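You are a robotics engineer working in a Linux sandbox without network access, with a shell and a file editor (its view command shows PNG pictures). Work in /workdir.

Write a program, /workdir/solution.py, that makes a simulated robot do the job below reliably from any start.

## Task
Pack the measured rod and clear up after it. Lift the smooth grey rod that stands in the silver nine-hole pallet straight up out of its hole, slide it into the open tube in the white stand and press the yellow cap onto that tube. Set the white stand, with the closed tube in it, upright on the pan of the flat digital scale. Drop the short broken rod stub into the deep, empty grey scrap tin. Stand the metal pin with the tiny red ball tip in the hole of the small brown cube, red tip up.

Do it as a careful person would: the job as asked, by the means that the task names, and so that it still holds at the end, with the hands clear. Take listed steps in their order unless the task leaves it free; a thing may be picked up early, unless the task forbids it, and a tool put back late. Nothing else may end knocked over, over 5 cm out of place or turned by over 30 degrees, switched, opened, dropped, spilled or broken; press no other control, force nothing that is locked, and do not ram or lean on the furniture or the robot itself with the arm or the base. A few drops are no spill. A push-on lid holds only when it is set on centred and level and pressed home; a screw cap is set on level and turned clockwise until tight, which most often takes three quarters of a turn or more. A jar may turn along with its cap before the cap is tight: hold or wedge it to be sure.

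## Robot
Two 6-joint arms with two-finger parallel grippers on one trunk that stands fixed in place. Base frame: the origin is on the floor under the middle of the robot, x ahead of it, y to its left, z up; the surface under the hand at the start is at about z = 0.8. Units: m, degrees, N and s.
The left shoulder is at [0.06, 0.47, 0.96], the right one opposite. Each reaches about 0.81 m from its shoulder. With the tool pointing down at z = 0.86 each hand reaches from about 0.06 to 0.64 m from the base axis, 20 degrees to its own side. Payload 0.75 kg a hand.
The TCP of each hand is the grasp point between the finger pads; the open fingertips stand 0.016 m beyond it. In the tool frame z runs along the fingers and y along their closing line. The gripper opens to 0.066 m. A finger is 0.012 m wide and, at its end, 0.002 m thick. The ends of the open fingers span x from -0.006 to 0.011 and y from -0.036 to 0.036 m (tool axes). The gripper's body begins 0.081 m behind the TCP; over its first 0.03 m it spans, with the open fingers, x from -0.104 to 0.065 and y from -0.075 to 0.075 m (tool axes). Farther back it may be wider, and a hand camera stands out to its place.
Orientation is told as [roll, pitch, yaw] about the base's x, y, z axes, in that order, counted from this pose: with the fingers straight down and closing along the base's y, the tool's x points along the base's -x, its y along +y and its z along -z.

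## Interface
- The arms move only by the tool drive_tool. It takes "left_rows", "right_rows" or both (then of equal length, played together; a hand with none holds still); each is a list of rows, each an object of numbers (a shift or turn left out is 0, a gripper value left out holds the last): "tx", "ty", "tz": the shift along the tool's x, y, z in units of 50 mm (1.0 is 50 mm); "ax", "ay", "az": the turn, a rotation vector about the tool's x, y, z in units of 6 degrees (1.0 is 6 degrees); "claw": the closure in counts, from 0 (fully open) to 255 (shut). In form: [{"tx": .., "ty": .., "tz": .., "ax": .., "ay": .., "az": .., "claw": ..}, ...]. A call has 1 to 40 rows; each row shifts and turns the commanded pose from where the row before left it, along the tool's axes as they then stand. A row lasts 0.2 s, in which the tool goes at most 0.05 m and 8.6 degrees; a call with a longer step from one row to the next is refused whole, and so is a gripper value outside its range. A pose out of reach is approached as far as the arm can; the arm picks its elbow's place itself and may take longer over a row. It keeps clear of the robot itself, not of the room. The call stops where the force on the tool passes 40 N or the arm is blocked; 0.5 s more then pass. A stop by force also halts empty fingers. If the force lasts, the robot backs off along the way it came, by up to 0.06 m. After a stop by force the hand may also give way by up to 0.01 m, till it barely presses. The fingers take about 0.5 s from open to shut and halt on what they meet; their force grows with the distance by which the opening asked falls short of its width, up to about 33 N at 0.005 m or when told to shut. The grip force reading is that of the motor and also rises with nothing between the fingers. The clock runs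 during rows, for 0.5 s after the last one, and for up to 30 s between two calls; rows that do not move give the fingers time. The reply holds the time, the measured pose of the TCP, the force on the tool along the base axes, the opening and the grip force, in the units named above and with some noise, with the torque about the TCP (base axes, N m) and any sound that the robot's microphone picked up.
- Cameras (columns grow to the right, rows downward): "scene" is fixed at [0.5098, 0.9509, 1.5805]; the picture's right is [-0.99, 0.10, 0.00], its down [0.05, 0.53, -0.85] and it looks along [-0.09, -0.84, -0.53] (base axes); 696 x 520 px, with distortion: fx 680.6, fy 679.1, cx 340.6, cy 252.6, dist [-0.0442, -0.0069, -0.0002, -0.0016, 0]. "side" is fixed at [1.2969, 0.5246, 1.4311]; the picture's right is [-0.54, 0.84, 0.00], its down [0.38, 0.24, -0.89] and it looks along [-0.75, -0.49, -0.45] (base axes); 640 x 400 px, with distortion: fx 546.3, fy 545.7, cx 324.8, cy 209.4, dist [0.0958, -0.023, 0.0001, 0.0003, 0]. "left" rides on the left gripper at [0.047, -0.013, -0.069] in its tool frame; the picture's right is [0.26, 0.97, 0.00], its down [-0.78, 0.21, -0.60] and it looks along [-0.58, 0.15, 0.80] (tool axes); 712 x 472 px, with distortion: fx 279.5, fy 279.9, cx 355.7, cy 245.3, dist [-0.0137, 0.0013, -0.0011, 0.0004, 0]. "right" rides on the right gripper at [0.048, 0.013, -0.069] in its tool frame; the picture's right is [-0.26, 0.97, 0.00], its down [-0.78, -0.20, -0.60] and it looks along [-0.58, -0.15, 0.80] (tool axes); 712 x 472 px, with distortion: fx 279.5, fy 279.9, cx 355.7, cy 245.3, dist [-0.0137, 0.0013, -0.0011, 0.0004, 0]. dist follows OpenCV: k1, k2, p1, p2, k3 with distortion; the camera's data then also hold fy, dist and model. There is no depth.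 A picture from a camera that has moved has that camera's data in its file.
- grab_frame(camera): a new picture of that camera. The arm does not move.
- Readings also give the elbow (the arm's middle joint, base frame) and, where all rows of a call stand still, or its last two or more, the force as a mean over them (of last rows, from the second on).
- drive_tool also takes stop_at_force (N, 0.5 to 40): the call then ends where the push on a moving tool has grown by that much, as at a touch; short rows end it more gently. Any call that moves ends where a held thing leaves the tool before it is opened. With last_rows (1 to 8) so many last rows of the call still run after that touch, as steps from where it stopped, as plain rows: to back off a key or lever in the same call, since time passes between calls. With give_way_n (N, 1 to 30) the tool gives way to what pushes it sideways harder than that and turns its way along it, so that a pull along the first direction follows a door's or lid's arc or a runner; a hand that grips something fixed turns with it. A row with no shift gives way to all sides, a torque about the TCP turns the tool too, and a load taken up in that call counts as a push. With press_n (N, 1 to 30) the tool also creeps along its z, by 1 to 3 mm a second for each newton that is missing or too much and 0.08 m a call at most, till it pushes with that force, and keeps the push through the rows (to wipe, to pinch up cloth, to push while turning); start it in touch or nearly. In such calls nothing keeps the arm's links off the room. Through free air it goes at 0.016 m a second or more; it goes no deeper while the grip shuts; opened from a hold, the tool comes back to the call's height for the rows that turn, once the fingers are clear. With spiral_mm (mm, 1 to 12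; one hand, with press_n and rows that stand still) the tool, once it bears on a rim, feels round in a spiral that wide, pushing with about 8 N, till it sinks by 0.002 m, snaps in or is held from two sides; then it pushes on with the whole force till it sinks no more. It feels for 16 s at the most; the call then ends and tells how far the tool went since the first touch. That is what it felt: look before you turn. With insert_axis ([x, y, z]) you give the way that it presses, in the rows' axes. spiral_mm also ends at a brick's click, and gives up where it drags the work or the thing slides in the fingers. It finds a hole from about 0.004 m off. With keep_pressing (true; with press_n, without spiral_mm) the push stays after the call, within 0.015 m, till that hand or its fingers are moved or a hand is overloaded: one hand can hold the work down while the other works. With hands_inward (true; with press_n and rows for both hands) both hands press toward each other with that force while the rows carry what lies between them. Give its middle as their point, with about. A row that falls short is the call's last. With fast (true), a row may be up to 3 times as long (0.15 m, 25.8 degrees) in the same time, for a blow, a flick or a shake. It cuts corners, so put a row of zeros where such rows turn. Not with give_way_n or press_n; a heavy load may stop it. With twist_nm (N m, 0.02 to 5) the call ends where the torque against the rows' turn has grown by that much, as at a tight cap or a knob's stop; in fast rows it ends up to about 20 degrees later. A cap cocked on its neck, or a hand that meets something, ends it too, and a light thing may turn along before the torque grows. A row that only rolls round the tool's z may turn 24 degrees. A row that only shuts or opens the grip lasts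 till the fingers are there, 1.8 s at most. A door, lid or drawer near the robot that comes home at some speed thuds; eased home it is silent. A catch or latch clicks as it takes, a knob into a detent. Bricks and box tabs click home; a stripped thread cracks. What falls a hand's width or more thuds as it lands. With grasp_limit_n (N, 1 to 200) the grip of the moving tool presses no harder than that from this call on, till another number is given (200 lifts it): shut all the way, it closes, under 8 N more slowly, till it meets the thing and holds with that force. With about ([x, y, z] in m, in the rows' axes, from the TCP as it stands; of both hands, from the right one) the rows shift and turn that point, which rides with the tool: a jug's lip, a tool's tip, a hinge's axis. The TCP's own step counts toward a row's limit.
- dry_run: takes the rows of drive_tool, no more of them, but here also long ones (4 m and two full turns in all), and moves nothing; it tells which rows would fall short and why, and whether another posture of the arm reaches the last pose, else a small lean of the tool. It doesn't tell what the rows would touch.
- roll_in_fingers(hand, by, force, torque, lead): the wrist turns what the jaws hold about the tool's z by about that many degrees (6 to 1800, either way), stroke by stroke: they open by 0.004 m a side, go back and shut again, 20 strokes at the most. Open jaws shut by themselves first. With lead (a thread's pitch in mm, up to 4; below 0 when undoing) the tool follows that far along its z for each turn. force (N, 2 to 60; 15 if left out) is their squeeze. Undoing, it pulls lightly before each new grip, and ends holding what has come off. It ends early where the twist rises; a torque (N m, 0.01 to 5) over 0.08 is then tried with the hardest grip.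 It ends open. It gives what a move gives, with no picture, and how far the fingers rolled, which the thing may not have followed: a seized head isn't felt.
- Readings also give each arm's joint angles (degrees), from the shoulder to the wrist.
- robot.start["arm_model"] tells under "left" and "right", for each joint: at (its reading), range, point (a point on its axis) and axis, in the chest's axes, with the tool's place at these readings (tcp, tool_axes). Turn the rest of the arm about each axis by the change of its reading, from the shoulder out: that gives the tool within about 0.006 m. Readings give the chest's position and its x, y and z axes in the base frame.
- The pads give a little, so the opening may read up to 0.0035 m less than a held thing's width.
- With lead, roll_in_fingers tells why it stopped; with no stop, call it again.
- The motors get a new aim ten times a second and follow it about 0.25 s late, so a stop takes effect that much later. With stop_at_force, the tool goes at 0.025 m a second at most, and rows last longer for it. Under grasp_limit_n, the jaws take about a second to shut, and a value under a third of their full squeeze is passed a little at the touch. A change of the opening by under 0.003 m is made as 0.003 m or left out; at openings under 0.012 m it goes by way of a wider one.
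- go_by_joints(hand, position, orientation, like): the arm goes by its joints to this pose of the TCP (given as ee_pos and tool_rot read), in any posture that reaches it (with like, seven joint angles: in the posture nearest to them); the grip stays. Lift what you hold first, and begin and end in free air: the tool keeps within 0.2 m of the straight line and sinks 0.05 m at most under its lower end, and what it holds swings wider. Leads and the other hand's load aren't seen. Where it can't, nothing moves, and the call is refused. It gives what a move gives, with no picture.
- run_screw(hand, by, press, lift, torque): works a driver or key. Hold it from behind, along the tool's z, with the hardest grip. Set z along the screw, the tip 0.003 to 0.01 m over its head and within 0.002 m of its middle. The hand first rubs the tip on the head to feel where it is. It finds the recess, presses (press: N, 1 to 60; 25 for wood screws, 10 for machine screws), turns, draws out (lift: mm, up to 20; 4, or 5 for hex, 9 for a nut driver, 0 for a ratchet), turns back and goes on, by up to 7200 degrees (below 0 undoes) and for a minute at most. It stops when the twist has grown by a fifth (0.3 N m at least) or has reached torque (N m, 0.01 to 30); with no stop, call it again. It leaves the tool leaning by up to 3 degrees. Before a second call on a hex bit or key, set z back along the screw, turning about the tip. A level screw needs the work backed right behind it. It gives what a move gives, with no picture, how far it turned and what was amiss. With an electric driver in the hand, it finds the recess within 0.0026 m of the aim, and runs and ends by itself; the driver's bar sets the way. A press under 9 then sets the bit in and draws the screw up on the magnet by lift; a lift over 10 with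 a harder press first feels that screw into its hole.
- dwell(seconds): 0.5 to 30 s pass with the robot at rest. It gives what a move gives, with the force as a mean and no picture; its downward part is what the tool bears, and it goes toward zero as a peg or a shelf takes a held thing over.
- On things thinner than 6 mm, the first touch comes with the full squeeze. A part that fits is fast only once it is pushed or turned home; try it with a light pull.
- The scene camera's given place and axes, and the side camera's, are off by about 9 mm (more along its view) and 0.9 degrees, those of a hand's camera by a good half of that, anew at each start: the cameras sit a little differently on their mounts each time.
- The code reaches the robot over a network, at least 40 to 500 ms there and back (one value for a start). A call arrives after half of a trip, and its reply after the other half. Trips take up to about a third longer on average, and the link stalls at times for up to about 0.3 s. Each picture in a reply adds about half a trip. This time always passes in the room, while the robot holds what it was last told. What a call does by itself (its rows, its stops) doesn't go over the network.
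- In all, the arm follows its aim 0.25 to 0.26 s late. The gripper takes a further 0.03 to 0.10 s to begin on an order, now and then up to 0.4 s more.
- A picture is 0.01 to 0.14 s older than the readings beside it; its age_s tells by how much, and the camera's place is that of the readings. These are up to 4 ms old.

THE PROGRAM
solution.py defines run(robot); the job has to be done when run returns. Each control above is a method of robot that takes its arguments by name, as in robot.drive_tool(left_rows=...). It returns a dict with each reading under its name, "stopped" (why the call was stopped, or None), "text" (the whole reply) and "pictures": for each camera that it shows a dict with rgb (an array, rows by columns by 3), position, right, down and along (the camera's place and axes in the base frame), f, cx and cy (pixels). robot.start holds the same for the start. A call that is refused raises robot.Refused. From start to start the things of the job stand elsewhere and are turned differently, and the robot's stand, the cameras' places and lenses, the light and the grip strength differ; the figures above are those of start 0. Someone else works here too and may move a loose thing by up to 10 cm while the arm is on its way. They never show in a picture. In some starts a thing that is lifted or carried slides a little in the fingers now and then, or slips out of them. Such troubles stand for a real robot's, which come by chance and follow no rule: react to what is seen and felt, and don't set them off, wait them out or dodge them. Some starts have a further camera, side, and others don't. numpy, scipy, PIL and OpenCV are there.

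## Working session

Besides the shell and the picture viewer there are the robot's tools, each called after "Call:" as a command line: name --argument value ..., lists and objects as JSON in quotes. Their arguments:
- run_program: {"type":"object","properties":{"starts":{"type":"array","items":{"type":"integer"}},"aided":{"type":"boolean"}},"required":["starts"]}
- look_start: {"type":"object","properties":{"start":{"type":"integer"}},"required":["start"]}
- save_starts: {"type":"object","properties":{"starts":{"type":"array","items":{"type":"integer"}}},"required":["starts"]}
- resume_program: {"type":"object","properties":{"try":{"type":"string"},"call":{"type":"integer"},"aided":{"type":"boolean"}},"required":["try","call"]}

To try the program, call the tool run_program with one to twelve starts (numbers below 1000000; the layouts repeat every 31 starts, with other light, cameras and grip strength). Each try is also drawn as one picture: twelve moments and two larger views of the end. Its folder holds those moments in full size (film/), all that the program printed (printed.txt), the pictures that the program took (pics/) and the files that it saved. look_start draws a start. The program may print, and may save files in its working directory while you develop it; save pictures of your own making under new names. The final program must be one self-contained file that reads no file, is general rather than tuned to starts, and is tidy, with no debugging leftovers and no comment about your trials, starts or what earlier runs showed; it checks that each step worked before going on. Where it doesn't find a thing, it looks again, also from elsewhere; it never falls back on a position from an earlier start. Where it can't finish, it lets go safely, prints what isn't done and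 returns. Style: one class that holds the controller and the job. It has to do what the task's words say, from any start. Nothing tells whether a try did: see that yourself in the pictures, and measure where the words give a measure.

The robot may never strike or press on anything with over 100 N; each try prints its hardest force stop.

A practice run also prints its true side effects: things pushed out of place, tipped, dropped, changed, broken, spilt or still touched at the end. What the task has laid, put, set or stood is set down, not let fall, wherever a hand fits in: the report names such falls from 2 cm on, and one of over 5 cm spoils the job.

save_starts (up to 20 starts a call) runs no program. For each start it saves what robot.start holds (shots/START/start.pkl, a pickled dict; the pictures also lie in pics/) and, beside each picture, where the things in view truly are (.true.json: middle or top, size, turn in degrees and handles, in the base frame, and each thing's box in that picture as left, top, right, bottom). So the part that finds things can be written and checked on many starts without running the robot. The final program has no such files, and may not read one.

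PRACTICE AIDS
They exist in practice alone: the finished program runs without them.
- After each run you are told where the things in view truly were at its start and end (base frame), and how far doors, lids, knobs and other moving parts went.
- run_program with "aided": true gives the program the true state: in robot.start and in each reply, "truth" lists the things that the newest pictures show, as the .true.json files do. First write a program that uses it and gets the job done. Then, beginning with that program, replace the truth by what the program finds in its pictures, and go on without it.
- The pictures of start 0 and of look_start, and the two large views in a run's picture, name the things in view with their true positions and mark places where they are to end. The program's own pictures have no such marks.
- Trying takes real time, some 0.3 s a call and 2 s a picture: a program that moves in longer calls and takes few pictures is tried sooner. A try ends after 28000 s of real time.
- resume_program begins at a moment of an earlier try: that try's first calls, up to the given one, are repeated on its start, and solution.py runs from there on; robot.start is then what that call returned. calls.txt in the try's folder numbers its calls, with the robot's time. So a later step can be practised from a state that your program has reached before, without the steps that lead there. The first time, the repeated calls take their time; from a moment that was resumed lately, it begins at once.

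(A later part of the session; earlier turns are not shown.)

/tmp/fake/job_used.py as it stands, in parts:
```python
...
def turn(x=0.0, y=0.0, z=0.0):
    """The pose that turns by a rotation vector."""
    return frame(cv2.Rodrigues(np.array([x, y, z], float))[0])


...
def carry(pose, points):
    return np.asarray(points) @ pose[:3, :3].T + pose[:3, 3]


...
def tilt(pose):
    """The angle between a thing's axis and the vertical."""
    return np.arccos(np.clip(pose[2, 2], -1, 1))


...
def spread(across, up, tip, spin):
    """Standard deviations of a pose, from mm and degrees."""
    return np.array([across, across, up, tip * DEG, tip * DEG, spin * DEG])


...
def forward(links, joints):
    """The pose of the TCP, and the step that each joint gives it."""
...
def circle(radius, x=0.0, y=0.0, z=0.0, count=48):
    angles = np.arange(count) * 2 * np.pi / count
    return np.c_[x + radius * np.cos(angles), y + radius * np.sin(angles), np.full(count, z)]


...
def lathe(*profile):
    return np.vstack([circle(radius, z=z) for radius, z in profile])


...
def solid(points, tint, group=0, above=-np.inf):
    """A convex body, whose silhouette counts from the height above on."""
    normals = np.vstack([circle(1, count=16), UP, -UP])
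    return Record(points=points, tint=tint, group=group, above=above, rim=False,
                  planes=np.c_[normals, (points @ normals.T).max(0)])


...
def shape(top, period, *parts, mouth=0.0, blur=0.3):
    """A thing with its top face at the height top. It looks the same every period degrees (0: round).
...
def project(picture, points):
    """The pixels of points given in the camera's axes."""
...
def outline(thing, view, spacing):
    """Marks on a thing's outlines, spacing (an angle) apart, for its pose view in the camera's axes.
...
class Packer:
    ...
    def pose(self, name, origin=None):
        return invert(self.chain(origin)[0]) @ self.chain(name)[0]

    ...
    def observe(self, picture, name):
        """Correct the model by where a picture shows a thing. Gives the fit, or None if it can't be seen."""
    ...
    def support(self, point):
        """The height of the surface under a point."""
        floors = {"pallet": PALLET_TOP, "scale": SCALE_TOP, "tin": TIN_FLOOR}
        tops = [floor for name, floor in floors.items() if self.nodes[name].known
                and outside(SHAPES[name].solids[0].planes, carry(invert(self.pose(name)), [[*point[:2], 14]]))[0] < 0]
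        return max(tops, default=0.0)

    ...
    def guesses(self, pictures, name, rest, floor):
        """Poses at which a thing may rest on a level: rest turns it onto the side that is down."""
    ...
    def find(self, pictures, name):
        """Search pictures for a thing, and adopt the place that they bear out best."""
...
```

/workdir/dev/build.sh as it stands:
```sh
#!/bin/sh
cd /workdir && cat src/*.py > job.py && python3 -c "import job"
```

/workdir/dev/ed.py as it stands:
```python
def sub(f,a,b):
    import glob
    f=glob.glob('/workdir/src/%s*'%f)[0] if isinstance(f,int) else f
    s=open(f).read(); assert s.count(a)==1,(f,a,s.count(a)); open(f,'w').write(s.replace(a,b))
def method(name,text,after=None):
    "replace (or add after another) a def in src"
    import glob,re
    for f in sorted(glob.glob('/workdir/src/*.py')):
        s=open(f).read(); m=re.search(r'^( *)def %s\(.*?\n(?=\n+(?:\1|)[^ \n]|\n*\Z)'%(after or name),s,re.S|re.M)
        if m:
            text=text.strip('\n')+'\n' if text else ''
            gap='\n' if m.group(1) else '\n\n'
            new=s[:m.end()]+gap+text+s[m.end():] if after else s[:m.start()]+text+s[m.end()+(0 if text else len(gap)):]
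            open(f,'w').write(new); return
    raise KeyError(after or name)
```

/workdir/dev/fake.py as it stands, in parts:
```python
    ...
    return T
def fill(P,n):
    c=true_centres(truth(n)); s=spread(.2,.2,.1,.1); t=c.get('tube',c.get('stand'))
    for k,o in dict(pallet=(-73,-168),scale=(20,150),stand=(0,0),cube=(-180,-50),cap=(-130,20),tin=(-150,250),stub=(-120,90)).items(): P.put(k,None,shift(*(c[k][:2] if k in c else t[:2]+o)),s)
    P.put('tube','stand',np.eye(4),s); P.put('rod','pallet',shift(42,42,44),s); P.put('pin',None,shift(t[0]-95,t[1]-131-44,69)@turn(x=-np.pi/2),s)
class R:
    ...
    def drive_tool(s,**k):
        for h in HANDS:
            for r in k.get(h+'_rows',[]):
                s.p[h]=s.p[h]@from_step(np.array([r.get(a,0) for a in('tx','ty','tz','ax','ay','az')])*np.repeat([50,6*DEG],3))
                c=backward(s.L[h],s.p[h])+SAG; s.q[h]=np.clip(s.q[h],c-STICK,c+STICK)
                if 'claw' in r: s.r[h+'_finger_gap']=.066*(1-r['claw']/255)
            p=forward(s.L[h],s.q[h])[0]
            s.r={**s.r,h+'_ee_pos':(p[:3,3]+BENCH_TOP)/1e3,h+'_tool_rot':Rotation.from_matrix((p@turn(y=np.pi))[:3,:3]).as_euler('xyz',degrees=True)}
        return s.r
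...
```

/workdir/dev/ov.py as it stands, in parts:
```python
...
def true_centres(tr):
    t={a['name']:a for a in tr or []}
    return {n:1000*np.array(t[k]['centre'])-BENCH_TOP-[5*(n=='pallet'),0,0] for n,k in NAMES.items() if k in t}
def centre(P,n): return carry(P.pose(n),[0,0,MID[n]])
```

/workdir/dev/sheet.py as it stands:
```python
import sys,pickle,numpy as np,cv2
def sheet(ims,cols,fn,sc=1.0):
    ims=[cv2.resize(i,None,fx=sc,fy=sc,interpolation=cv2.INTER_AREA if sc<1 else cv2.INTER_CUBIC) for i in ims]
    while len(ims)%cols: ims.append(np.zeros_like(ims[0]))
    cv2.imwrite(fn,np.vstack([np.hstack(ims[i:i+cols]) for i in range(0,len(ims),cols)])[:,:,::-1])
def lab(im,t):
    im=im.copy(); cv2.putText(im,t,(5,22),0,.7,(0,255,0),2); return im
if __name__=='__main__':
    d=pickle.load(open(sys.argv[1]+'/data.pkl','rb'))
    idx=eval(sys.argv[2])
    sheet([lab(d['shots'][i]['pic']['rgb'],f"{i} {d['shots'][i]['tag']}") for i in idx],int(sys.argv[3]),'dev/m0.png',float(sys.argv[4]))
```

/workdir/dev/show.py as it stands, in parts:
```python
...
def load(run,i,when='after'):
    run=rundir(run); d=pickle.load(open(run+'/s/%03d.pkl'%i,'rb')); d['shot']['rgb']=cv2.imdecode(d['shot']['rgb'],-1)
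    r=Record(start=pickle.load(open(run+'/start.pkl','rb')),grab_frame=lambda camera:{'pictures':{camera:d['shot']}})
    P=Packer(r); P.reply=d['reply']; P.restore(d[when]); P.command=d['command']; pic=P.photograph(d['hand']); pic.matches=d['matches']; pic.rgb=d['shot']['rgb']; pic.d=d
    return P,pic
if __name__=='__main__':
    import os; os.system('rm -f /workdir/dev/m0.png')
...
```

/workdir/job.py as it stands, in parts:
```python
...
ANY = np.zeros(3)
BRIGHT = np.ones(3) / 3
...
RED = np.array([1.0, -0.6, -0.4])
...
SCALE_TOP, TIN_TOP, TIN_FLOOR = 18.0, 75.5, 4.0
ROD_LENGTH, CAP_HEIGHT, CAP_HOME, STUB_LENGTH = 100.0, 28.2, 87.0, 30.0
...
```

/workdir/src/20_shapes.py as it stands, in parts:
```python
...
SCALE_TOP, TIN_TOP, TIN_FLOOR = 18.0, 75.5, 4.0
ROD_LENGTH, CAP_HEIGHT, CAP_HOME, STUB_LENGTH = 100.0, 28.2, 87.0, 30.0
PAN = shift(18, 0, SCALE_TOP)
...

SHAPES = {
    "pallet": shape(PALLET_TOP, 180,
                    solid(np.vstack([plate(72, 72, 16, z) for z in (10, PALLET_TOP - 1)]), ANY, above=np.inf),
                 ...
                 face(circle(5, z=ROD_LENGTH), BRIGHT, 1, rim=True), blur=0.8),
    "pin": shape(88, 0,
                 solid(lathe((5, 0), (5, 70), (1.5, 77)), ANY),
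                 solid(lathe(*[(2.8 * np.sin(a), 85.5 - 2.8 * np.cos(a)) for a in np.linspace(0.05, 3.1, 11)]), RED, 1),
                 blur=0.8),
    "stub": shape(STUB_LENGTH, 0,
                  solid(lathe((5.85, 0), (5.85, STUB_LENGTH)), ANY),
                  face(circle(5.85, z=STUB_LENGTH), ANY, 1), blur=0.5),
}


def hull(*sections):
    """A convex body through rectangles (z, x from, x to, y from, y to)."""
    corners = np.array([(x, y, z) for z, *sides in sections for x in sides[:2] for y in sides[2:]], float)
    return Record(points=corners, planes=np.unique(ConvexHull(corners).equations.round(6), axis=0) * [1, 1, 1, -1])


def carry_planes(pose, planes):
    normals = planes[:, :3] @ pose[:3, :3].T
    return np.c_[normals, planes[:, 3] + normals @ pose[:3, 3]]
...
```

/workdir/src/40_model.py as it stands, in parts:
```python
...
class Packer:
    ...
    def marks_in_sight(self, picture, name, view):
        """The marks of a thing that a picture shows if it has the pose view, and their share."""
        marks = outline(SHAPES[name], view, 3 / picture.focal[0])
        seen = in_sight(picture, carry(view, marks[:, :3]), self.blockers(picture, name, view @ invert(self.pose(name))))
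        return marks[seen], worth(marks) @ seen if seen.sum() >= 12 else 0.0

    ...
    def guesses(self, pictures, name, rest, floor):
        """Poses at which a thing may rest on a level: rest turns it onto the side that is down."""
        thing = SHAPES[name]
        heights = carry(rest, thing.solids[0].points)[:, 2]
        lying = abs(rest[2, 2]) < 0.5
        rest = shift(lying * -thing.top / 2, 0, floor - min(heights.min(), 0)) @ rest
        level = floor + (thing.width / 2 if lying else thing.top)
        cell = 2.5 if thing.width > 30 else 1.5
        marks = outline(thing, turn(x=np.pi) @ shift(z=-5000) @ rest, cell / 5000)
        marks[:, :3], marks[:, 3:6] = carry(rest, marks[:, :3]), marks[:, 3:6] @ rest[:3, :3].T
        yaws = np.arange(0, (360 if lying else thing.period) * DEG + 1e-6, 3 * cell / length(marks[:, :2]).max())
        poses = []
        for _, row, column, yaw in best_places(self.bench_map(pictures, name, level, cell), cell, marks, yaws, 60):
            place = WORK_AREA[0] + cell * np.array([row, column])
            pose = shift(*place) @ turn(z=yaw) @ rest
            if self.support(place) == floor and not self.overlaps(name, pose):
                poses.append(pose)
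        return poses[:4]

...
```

```bash
cd /workdir/dev && awk '$1>=88 && $1<=131' /tmp/fake/log.txt | grep -v "^ *[0-9]* *\." | cut -c1-260 | head -60; ./fk 7 >/dev/null; grep STATE /tmp/fake/log.txt | sed -n '1p;$p'
```

```text
 88   < confirm True 
 88  < relocate None 
 88  > pick stand 8
 88   > plan stand
 89   > steer right
 90   < steer True 
 90   > slide right 8
 93   < slide 1.8 
 93   > slide right 3
 97   < slide 0.3 
 98   > slide right 7
100   < slide 1.3 
100  < pick right 
100  JOINTS pick stand [ 27  18 121 -58  18  80]
101  > steer right 3
102  < steer True 
102  > slide right 5
105  < slide 0.5 
105  > slide right 3
110  < slide 0.5 
110  SETBACK the stand did not come to rest on the pan
110 > weigh_stand
110  JOINTS tilt 4.3
111  > steer right
112  < steer True 
112  > slide right 5
115  < slide 0.5 
115  > slide right 2
126  < slide 0.3 
126  > release right stand 50
126   > relax right
127   < relax None 
129  < release None 
129  JOINTS release stand [ 50  18 107 -35  71 126]
129  > relocate scale
129   > confirm scale
130   < confirm True 
130  < relocate None 
130  > pick stand 8
130   > plan stand
130  SETBACK no hand can take the stand to its place
130 > weigh_stand
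130  > relocate scale
130   > confirm scale
131   < confirm True 
131  < relocate None 
131  > pick stand 8
131   > plan stand
131  SETBACK no hand can take the stand to its place
131 > weigh_stand
131  > relocate scale
131   > confirm scale
 48 STATE pallet[527.0 -259.0 33.0] scale[620.0 59.0 9.0] stand[600.0 -91.0 20.0] cube[420.0 -141.0 20.0] tin[427.0 215.0 38.0] cap[470.0 -71.0 14.0] tube[600.0 -91.0 50.0] rod[600.0 -91.0 59.5] pin[505.0 -222.0 69.0] stub[509.0 -59.0 15.0]
182 STATE pallet[527.0 -259.0 33.0] scale[620.0 59.0 9.0] stand[422.3 36.0 5.1] cube[420.0 -141.0 20.0] tin[427.0 215.0 38.0] cap[422.9 36.5 86.1] tube[422.6 36.2 35.1] rod[422.6 36.3 44.6] pin[420.0 -141.0 52.0] stub[509.0 -59.0 15.0]
```

```bash
cd /workdir/dev && python3 - <<'E'
from ed import *
f='/workdir/dev/fake.py'
sub(f,"s.q[h]=np.clip(s.q[h],c-STICK,c+STICK)\n","""old=s.q[h]; s.q[h]=np.clip(s.q[h],c-STICK,c+STICK)
                P=R.P
                if P.nodes['stand'].parent==h:
                    foot=(forward(s.L[h],s.q[h])[0]@P.nodes['stand'].pose)[:3,3]
                    if foot[2]<P.support(foot)-.7: s.q[h]=old
""")
sub(f,"def fill(P,n):\n","def fill(P,n):\n    R.P=P\n")
E
./fk 7 27 9 0 11 24; grep SETBACK /tmp/fake/log.txt
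```

```text
Not done: []
7: pick rod [ 34 23 86 -33 41 54] enter rod [ 33 39 56 11 46 -17] pick cap [ 55 45 72 -40 57 91] enter cap [36 45 56 -5 45 8] pick stand [ 46 48 71 -62 39 89] tilt 8.7 release stand [41 47 55 6 29 -7] pick stub [-51 56 54 7 32 -11] pick pin [ 37 48 51 -20 96 -52] enter pin [ 64 47 75 -59 91 126] t 0.0 cpu 5 
Not done: []
27: pick rod [ 6 -2 115 -4 42 8] enter rod [ 24 10 98 -13 51 30] pick cap [ 34 13 123 -12 39 58] enter cap [21 21 91 -4 59 23] pick stand [ 27 18 121 -58 18 80] release stand [ 43 23 88 -33 47 62] pick stub [ 46 18 114 8 40 -35] pick pin [ 29 23 109 -43 81 -41] enter pin [ 43 14 118 -29 80 146] t 0.0 cpu 8 
Not done: []
9: pick rod [ 34 16 96 -18 37 30] enter rod [ 37 34 64 6 48 -11] pick cap [ 59 42 76 -35 58 92] enter cap [ 37 40 63 5 47 -10] pick stand [ 50 44 78 -55 41 88] tilt 7.2 release stand [46 42 60 -1 33 1] pick stub [ -50 33 87 11 63 -115] pick pin [ 44 47 58 -25 101 -45] enter pin [ 65 47 67 -43 101 131] t 0.0 cpu 5 
Not done: []
0: pick rod [ 24 15 97 20 37 -34] enter rod [ 36 32 67 7 47 -13] pick cap [ 58 40 80 -35 56 92] enter cap [ 36 38 66 6 46 -12] pick stand [ 49 42 81 -57 40 89] tilt 13.4 release stand [ 40 42 61 24 37 -35] pick stub [-58 48 64 21 52 -53] pick pin [ 43 44 62 -25 99 -45] enter pin [ 65 45 72 -43 99 132] t 0.0 cpu 6 
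Not done: []
11: pick rod [27 15 94 2 41 -4] enter rod [ 35 34 61 6 55 -12] pick cap [ 58 39 82 -36 55 93] enter cap [ 36 37 68 7 45 -13] pick stand [ 48 42 81 -57 39 88] tilt 7.4 release stand [44 40 64 1 31 -1] pick stub [-58 52 61 32 35 -50] pick pin [ 42 43 64 -25 97 -45] enter pin [ 64 43 74 -43 98 133] t 0.0 cpu 6 
Not done: []
24: pick rod [27 15 95 3 40 -5] enter rod [ 35 34 62 6 55 -12] pick cap [ 58 38 83 -36 55 93] enter cap [ 35 37 68 7 45 -13] pick stand [ 48 42 82 -57 39 89] tilt 7.1 release stand [45 42 61 0 32 0] pick stub [-55 50 57 16 72 -90] pick pin [ 42 43 64 -25 97 -45] enter pin [ 64 43 75 -43 97 133] t 0.0 cpu 6 
```

```bash
cd /workdir/dev && cat > fnd.py <<'E'
"offline find: fnd.py name run:pics ..."
from show import *
import time
def test(name,spec,verbose=True):
    run,idx=spec.split(':'); idx=list(eval('['+idx+']')) if '(' not in idx else list(eval(idx))
    pics=[load(run,i)[1] for i in idx]; P=load(run,idx[-1])[0]
    tr={}
    for p in pics: tr.update(true_centres(p.d['truth']))
    t=time.time(); O=P.observe; log=[]
    def obs(p,n):
        f=O(p,n); log.append((p,f,centre(P,n),tilt(P.pose(n)))); return f
    P.observe=obs
    ok=P.find(pics,name)
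    print(spec,ok,centre(P,name).round() if ok else '', 'tilt %.0f'%(tilt(P.pose(name))/DEG),'true',tr.get(name,np.zeros(3)).round(),'%.1fs'%(time.time()-t))
    if verbose:
        rows=[]
        for k in range(0,len(log),len(pics)):
            L=log[k:k+len(pics)]; ev=sum(f.shown*(f.match-.5) for _,f,_,_ in L if f)
            rows.append((ev,'   ev %.2f %s t%.0f '%(ev,L[-1][2].round(),L[-1][3]/DEG)+' '.join('%.2f/%.1f'%(f.match,f.shown) if f else '-' for _,f,_,_ in L)))
        for e,r in sorted(rows,reverse=True)[:3]: print(r)
    return P,pics
if __name__=='__main__':
    for spec in sys.argv[2:]: test(sys.argv[1],spec)
E
export OMP_NUM_THREADS=1; python3 fnd.py stub 17_27:97,98 17_11:112,113 17_0:97,98 17_4:111,112 17_22:87,88; ./lg 18_0 130 175 '^[0-9]* \.' | grep -v "^[0-9]* \." | cut -c1-110 | head -40
```

```text
17_27:97,98 True [405.  22.  10.] tilt 90 true [402.  16.  10.] 1.2s
   ev 0.42 [405.  22.  10.] t90 0.70/0.8 0.75/1.0
   ev 0.18 [ 419. -139.   24.] t90 0.68/1.0 -
   ev 0.15 [ 419. -164.   24.] t90 0.65/1.0 -
17_11:112,113 True [481. 217.  10.] tilt 90 true [476. 221.  10.] 0.8s
   ev 0.73 [481. 217.  10.] t90 0.91/1.0 0.82/1.0
   ev 0.61 [481. 217.  10.] t90 0.79/1.0 0.82/1.0
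   ev -0.03 [467. 262.   6.] t90 0.44/0.6 -
17_0:97,98 True [415. 149.  10.] tilt 90 true [410. 156.  10.] 0.8s
   ev 0.71 [415. 149.  10.] t90 1.00/1.0 0.83/0.6
   ev 0.59 [415. 149.  10.] t90 0.88/1.0 0.83/0.6
   ev 0.59 [415. 149.  10.] t90 0.88/1.0 0.83/0.6
17_4:111,112 True [442. 113.  19.] tilt 0 true [450. 115.  19.] 0.6s
   ev 0.80 [442. 113.  19.] t0 0.88/1.0 0.91/1.0
   ev 0.80 [442. 113.  19.] t0 0.88/1.0 0.91/1.0
   ev 0.76 [442. 113.  19.] t0 0.88/0.9 0.91/1.0
17_22:87,88 True [335. 142.  10.] tilt 90 true [336. 144.  10.] 1.3s
   ev 0.41 [335. 142.  10.] t90 0.91/1.0 -
   ev 0.17 [341. 139.  19.] t0 0.48/1.0 0.85/0.5
   ev 0.02 [416.  53.  33.] t0 0.48/1.0 0.54/1.0
132 < slide 0.5 
132 > release right rod tube 30
132 > relax right
136 PIC 33 r scale 0.86 stand 0.92!21 tube 0.98 rod 0.06 
136 > confirm rod
138 PIC 34 r pallet 0.89 scale 1.00 stand 0.99 tube 0.90 rod 0.28 
141 PIC 35 l pallet 0.93 pin 0.71 stand 1.00 tube 0.91 rod 0.11 
144 PIC 36 r pallet 0.85 scale 1.00 tin 0.95 stand 0.95 tube 0.82 rod 0.12 
144 < confirm False 
144 > search rod
146 PIC 37 r pallet 0.91 scale 1.00 stand 0.99 tin 0.86 cap 0.90 tube 0.98 pin 0.79 stub 0.94 
149 PIC 38 l pallet 0.90 scale 1.00 stand 1.00 cube 1.00 cap 0.77 tube 0.95 stub 0.94 
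151 PIC 39 l pallet 0.85 scale 1.00 stand 1.00 cube 0.90 cap 0.75 tube 0.76 pin 0.74 stub 0.93 
154 PIC 40 r pallet 0.92 scale 1.00 stand 1.00 cube 0.89 cap 0.86 tube 0.70 pin 0.81 stub 0.97 
154 > find rod
154 < find False cpu 2.3
156 PIC 41 r pallet 0.81 cube 0.94 cap 0.89 pin 0.95 stub 0.96 
158 PIC 42 r pallet 0.88 scale 1.00 stand 0.87 cube 0.93 tin 0.86 cap 0.96 tube 0.80 pin 0.81 stub 0.96 
160 PIC 43 r pallet 0.90 cube 0.98 cap 0.96 pin 0.95 stub 1.00 
162 PIC 44 r pallet 0.97 scale 1.00 stand 0.97 cube 0.99 tube 0.92 pin 0.68 
164 PIC 45 r pallet 0.81 scale 1.00 stand 0.94 cube 1.00 tin 0.98 cap 0.97 tube 0.94 pin 0.84 
166 PIC 46 r pallet 0.91 scale 1.00 stand 0.98 cube 1.00 cap 0.85 tube 0.79 pin 0.64 
169 PIC 47 l pallet 0.75 scale 1.00 stand 1.00 cube 0.84 tin 0.95 cap 0.92 tube 0.72 stub 0.91 
171 PIC 48 l pallet 0.86 scale 0.96 stand 1.00 tin 0.72 cap 0.82 tube 0.71 pin 0.88 stub 0.93 
171 > find rod
171 < find True cpu 1.6
171 > confirm rod
174 PIC 49 r scale 1.00 stand 1.00 tube 0.90 
```

```bash
cd /workdir/dev && export OMP_NUM_THREADS=1; python3 fnd.py rod 18_0:37,38,39,40 "18_0:range(37,49)"; python3 show.py "18_0:37,38,39,40" 2 1 0,0,712,472 raw;  grep "PIC\|find\|search" ../runs/018_start9/log.txt | cut -c1-60 | grep -A14 "search pin" | head -20
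```

```text
18_0:37,38,39,40 False  tilt 0 true [ 514. -125.    5.] 2.4s
   ev 0.00 [ 477. -311.   94.] t0 - - - -
   ev -0.02 [468.  34.  23.] t90 0.45/1.0 0.53/1.0 0.49/0.5 -
   ev -0.04 [ 458. -229.   69.] t90 0.34/0.7 - 0.53/0.8 0.63/0.4
18_0:range(37,49) True [532. -64.   5.] tilt 90 true [ 514. -125.    5.] 4.5s
   ev 0.59 [532. -64.   5.] t90 - 0.64/1.0 0.48/0.9 - - - - 1.00/0.4 0.87/0.4 - 0.57/0.6 0.58/1.0
   ev 0.55 [547. -71.   5.] t90 - 0.52/1.0 0.45/0.9 - - - - - 1.00/0.4 - 0.80/0.7 0.81/0.6
   ev 0.43 [548. -72.   5.] t90 - 0.49/1.0 0.39/1.0 - - - - - 1.00/0.4 - 0.78/0.7 0.75/0.6
324  > search pin
327   PIC 73 r pallet 0.95 scale 1.00 stand 0.99 cube 0.95 c
330   PIC 74 l pallet 0.94 scale 0.97 stand 0.97 cube 0.95 c
333   PIC 75 r pallet 0.91 scale 1.00 stand 0.94 cube 0.93 t
335   PIC 76 r pallet 0.91 scale 1.00 stand 0.91 cube 0.84 t
335   > find pin
335   < find False cpu 2.0
337   PIC 77 r pallet 0.90 scale 0.96 stand 1.00 cube 0.95 t
339   PIC 78 r pallet 1.00 
341   PIC 79 r pallet 0.89 cube 0.96 
343   PIC 80 r pallet 0.93 stand 1.00 cube 1.00 cap 1.00 tub
346   PIC 81 l pallet 0.81 scale 0.95 stand 0.99 cube 0.96 c
348   PIC 82 l pallet 0.92 stand 1.00 cube 1.00 cap 0.77 tub
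350   PIC 83 l pallet 0.65 scale 1.00 stand 1.00 cap 0.93 tu
352   PIC 84 l pallet 0.86 scale 1.00 stand 0.94 cube 0.87 t
```

View /workdir/dev/m0.png

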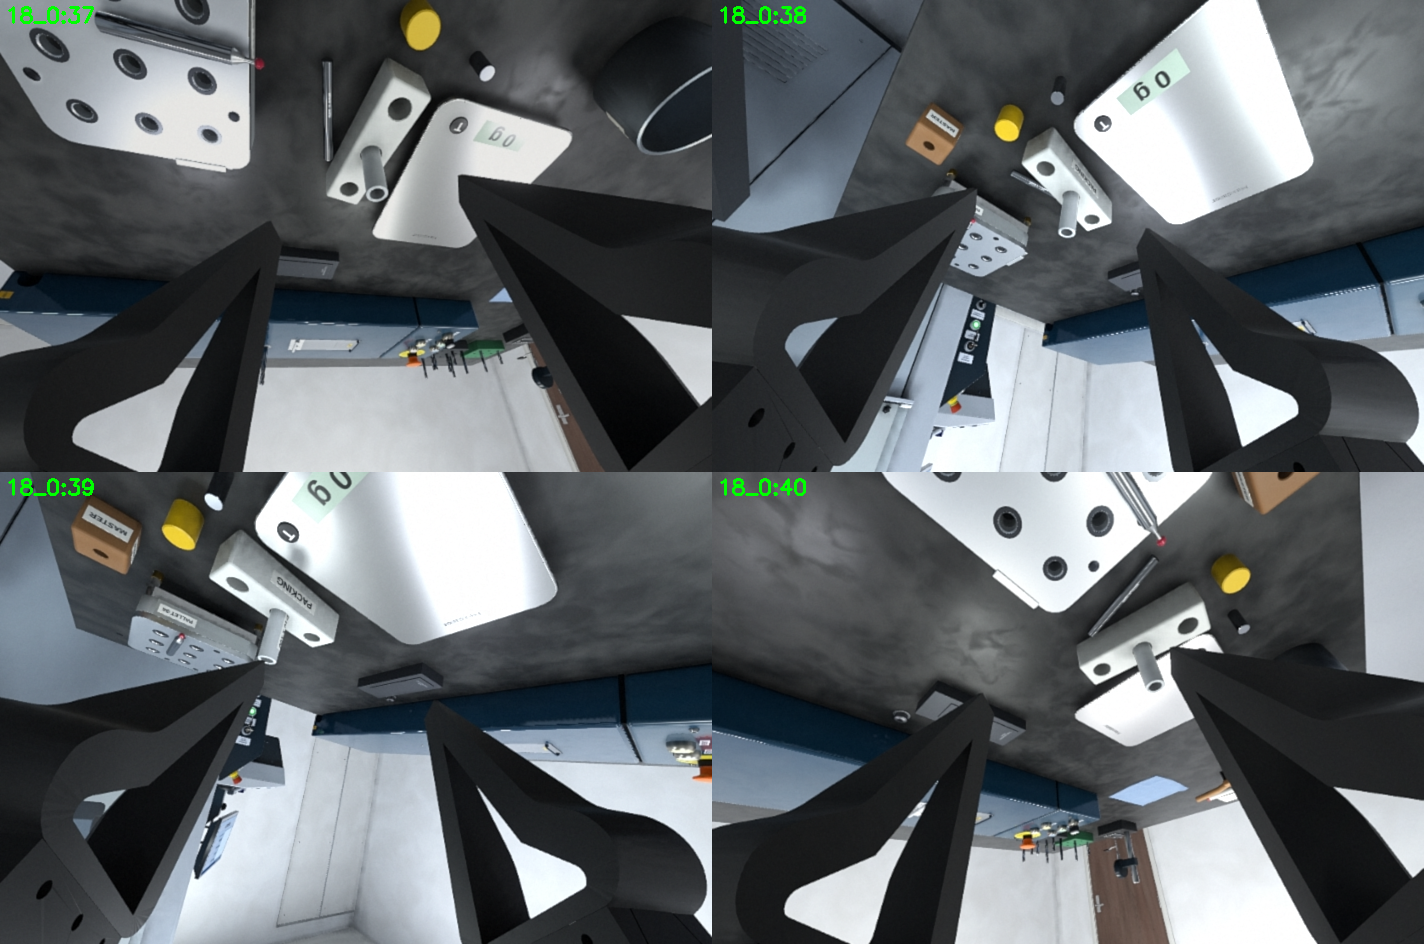

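```bash
cd /workdir/dev && export OMP_NUM_THREADS=1; cat > /tmp/g1.py <<'E'
from fnd import *
name=sys.argv[1]; P,pics=test(name,sys.argv[2],False); P.nodes[name].known=False
B=job.best_places
def bp(field,cell,*a):
    r=B(field,cell,*a)
    for s,i,j,y in r[:14]: print('%.2f'%s,(WORK_AREA[0]+cell*np.array([i,j])).round(),round(y/DEG),P.support(WORK_AREA[0]+cell*np.array([i,j])))
    im=np.dstack([(np.angle(field)/2/np.pi*180)%180,np.full(field.shape,255),np.abs(field)*400]).clip(0,255).astype(np.uint8)
    cv2.imwrite('m0.png',cv2.resize(cv2.cvtColor(im,cv2.COLOR_HSV2BGR),None,fx=2,fy=2))
    return r
job.best_places=bp
for p in P.guesses(pics,name,LYING,0.): print(carry(p,UP*50))
E
PYTHONPATH=. python3 /tmp/g1.py rod 18_0:37,38,39,40
```

```text
Traceback (most recent call last):
  File "/tmp/g1.py", line 1, in <module>
    from fnd import *
  File "/workdir/dev/fnd.py", line 2, in <module>
    from show import *
  File "/workdir/dev/show.py", line 2, in <module>
    from ov import *
  File "/workdir/dev/ov.py", line 2, in <module>
    import job; from job import *
    ^^^^^^^^^^
  File "/workdir/job.py", line 14, in <module>
    import cv2
ModuleNotFoundError: No module named 'cv2'
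```

View /workdir/dev/m0.png

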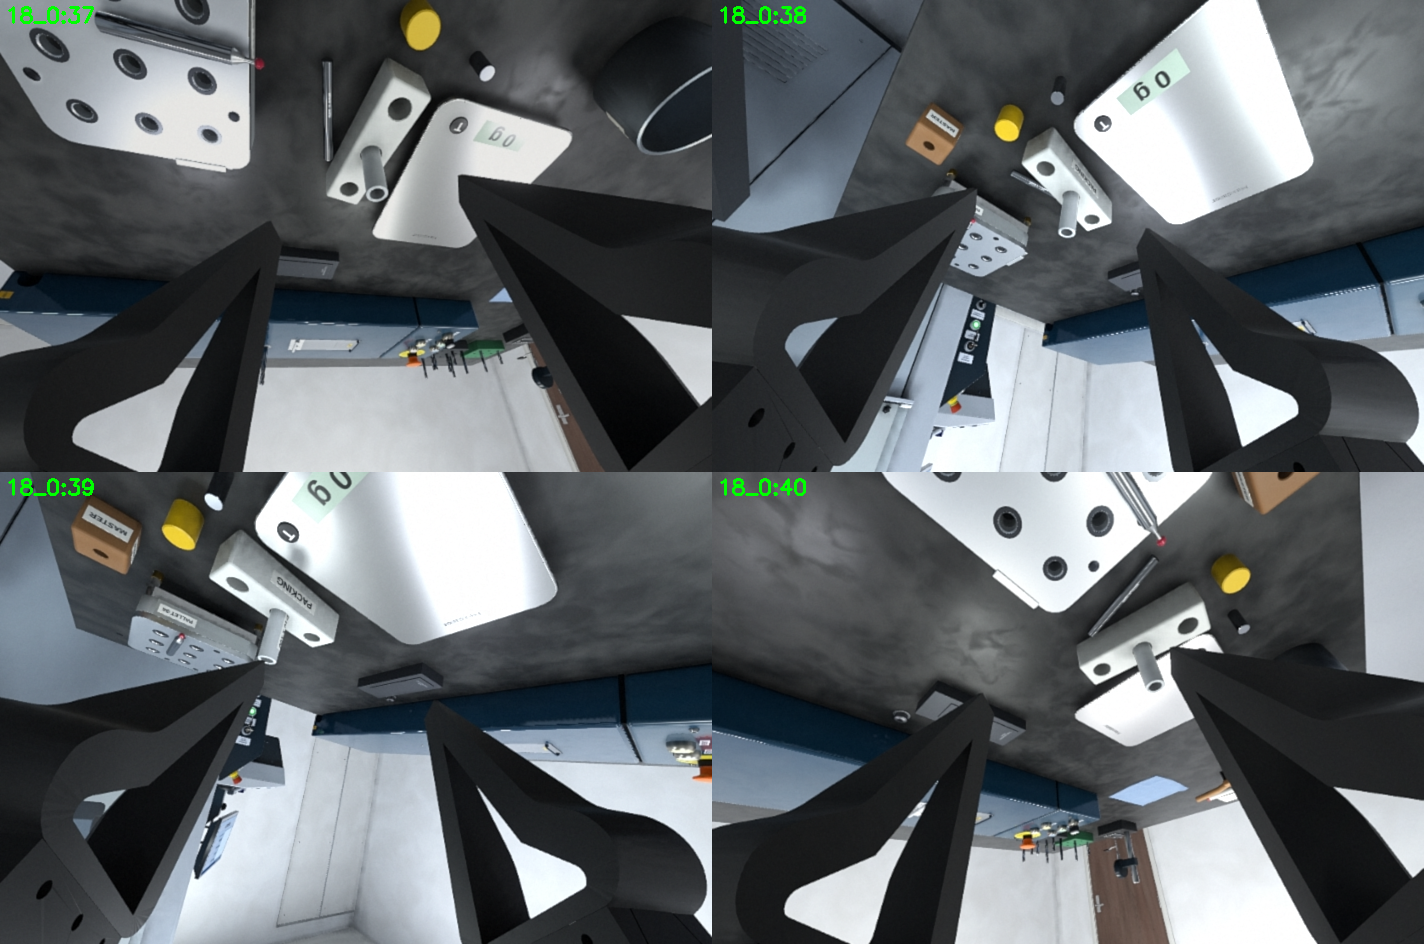

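```bash
cd /workdir/dev && cat > py <<'E'
#!/bin/bash
cd /workdir/dev; OMP_NUM_THREADS=1 PYTHONPATH=/workdir/dev:$PYTHONPATH exec python3 "$@"
E
chmod +x py; ./py /tmp/g1.py rod 18_0:37,38,39,40
```

```text
18_0:37,38,39,40 False  tilt 0 true [ 514. -125.    5.] 2.4s
0.53 [ 516. -133.] 190 0.0
0.40 [ 520. -115.] 350 0.0
0.38 [ 508. -112.] 170 0.0
0.38 [ 542. -127.] 10 0.0
0.37 [539. -62.] 350 0.0
0.36 [522. -52.] 350 0.0
0.36 [550. -50.] 360 0.0
0.36 [534. -49.] 360 0.0
0.35 [506. -49.] 360 0.0
0.34 [ 528. -116.] 170 0.0
0.33 [ 538. -118.] 350 0.0
0.32 [572. -50.] 360 0.0
0.32 [568. -70.] 165 0.0
0.31 [545. -38.] 360 0.0
[ 516.5 -133.     5. ]
[ 519.5 -115.     5. ]
[ 507.5 -112.     5. ]
[ 542. -127.    5.]
```

```bash
cd /workdir/dev && cat > /tmp/g2.py <<'E'
from fnd import *
name=sys.argv[1]; P,pics=test(name,sys.argv[2],False); P.nodes[name].known=False
G=P.guesses(pics,name,LYING,0.); print([carry(g,UP*50).round() for g in G])
P.put(name,None,G[0],spread(4,.2,.1,4)); ims=[]
for p in pics:
    f=P.observe(p,name); print(f and (f.match,f.shown,f.surprise),centre(P,name))
    if f:
        v=f.view; z=5; im=cv2.resize(p.rgb,None,fx=z,fy=z,interpolation=cv2.INTER_CUBIC); m=outline(SHAPES[name],v,3/p.focal[0]); u=(project(p,carry(v,m[:,:3]))+.5)*z-.5
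        for a,g in zip(u,m[:,9]): cv2.circle(im,tuple(a.round().astype(int)),1,[(0,255,0),(255,0,0),(0,128,255)][int(g)],-1)
        c=u.mean(0).astype(int); im=np.pad(im,((300,300),(300,300),(0,0))); ims.append(im[c[1]:c[1]+600,c[0]:c[0]+600])
sheet(ims[:3],3,'m0.png')
E
./py /tmp/g2.py rod 18_0:37,38,39,40
```

```text
18_0:37,38,39,40 False  tilt 0 true [ 514. -125.    5.] 2.3s
[array([ 516., -133.,    5.]), array([ 520., -115.,    5.]), array([ 508., -112.,    5.]), array([ 542., -127.,    5.])]
(np.float64(0.28923076923076924), np.float64(0.9999999999999998), np.float64(2.072068727700878)) [ 516.5 -133.     5. ]
(np.float64(0.5857142857142856), np.float64(0.44963456516498523), np.float64(2.47304678597443)) [ 516.5 -133.     5. ]
None [ 516.5 -133.     5. ]
(np.float64(0.4876543209876544), np.float64(0.9999999999999994), np.float64(0.14295490466653374)) [ 516.5 -133.     5. ]
```

View /workdir/dev/m0.png

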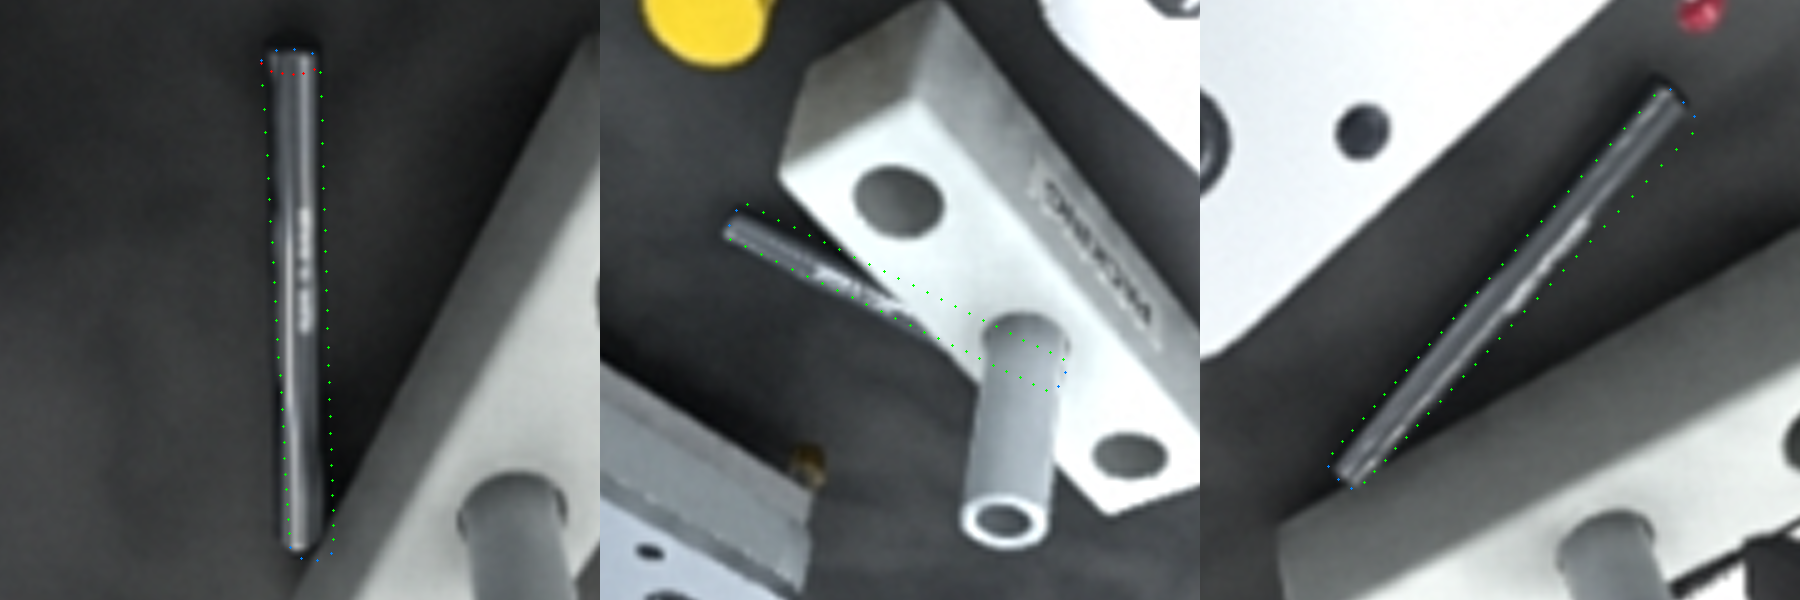

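```bash
cd /workdir/dev && ./py - <<'E'
from ed import *
sub(20,'''SHAPES = {
    "pallet"''','''RUBY = solid(lathe(*[(2.8 * np.sin(a), 85.5 - 2.8 * np.cos(a)) for a in np.linspace(0.05, 3.1, 11)]), RED, 1)
SHAPES = {
    "pallet"''')
sub(20,'''    "pin": shape(88, 0,
                 solid(lathe((5, 0), (5, 70), (1.5, 77)), ANY),
                 solid(lathe(*[(2.8 * np.sin(a), 85.5 - 2.8 * np.cos(a)) for a in np.linspace(0.05, 3.1, 11)]), RED, 1),
                 blur=0.8),
''','''    "pin": shape(PIN_LENGTH, 0, solid(lathe((5, 0), (5, 70), (1.5, 77)), ANY), RUBY, blur=0.8),
''')
sub(20,'''ROD_LENGTH, CAP_HEIGHT, CAP_HOME, STUB_LENGTH = 100.0, 28.2, 87.0, 30.0''','''ROD_LENGTH, PIN_LENGTH, STUB_LENGTH = 100.0, 88.0, 30.0
CAP_HEIGHT, CAP_HOME = 28.2, 87.0''')
sub(20,'''ANY, 1), blur=0.5),
}
''','''ANY, 1), blur=0.5),
}
FALLEN = {
    "rod": shape(ROD_LENGTH, 0, solid(lathe((3.7, 0), (3.7, ROD_LENGTH)), BRIGHT), blur=0.8),
    "pin": shape(PIN_LENGTH, 0, solid(lathe((3.7, 0), (3.7, 70), (1.5, 77)), BRIGHT), RUBY, blur=0.8),
}


def appearance(name, pose):
    """How a thing looks. A polished one that lies on the dark bench mirrors it in its flanks, and seems slimmer."""
    return FALLEN[name] if name in FALLEN and tilt(pose) > 1 and pose[2, 3] < SCALE_TOP else SHAPES[name]
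''')
sub(40,"marks = outline(SHAPES[name], view, 3 / picture.focal[0])","marks = outline(appearance(name, self.pose(name)), view, 3 / picture.focal[0])")
sub(40,"marks = outline(thing, turn(x=np.pi)","marks = outline(appearance(name, rest), turn(x=np.pi)")
E
./build.sh; sed -i 's/outline(SHAPES\[name\],v/outline(appearance(name,P.pose(name)),v/' /tmp/g2.py; ./py fnd.py rod 18_0:37,38,39,40 "18_0:range(37,49)";  ./py fnd.py pin 18_9:73,74,75,76 "18_9:range(73,85)"; ./py /tmp/g2.py pin 18_9:73,74,75,76
```

```text
18_0:37,38,39,40 True [ 517. -132.    5.] tilt 90 true [ 514. -125.    5.] 2.3s
   ev 0.49 [ 517. -132.    5.] t90 0.72/1.0 0.63/0.4 - 0.71/1.0
   ev 0.23 [ 542. -127.    5.] t90 0.53/0.8 - - 0.73/0.9
   ev 0.00 [ 477. -311.   94.] t0 - - - -
18_0:range(37,49) True [ 517. -132.    5.] tilt 90 true [ 514. -125.    5.] 4.3s
   ev 0.95 [ 517. -132.    5.] t90 0.72/1.0 0.63/0.4 - 0.71/1.0 - 0.79/0.6 - 0.53/1.0 0.53/1.0 0.71/1.0 - -
   ev 0.49 [ 542. -127.    5.] t90 0.54/0.8 - - 0.73/0.9 - 0.63/0.7 - 0.60/0.8 0.45/0.8 0.65/0.8 - -
   ev -0.16 [531. -64.   5.] t90 - 0.50/1.0 0.43/0.9 - - - - - 0.85/0.4 - 0.27/0.7 0.43/1.0
18_9:73,74,75,76 True [ 363. -112.    5.] tilt 90 true [ 370. -115.    5.] 1.8s
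   ev 0.56 [ 363. -112.    5.] t90 0.42/0.6 0.83/1.0 0.60/0.9 1.00/0.4
   ev 0.21 [ 364. -112.    5.] t90 0.22/1.0 0.72/1.0 0.58/0.9 1.00/0.4
   ev -0.56 [ 479. -320.   44.] t0 0.14/0.5 - - 0.06/0.8
18_9:range(73,85) True [ 364. -113.    5.] tilt 90 true [ 370. -115.    5.] 3.7s
   ev 1.17 [ 364. -113.    5.] t90 0.41/0.6 0.84/1.0 0.58/0.9 1.00/0.4 0.89/0.5 - 0.48/0.5 0.50/0.3 0.71/1.0 - 0.61/1.0 0.65/1.0
   ev -0.96 [ 522. -108.    5.] t90 0.25/1.0 - 0.25/1.0 0.43/0.7 0.59/0.5 0.62/0.4 - 0.00/1.0 - - - -
   ev -0.96 [ 544. -108.    5.] t90 0.21/1.0 - 0.21/1.0 0.52/0.5 0.43/0.3 0.92/0.3 - 0.00/1.0 - - - -
18_9:73,74,75,76 True [ 363. -112.    5.] tilt 90 true [ 370. -115.    5.] 1.8s
[array([ 368., -119.,    5.]), array([ 360., -104.,    5.]), array([ 547., -102.,    5.]), array([ 538., -102.,    5.])]
(np.float64(0.46525096525096526), np.float64(0.6187701383689801), np.float64(1.0702282890269714)) [ 365.  -113.5    5. ]
(np.float64(0.8298298298298298), np.float64(1.0), np.float64(0.37167620907399923)) [ 363.73581287 -113.02282732    4.99331313]
(np.float64(0.6023329798515377), np.float64(0.9004506425519327), np.float64(1.7735967432628543)) [ 362.95087246 -112.48081511    5.02967091]
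(np.float64(1.0), np.float64(0.3682468035704926), np.float64(4.4542921951685255)) [ 363.33105478 -112.24979881    5.09937344]
```

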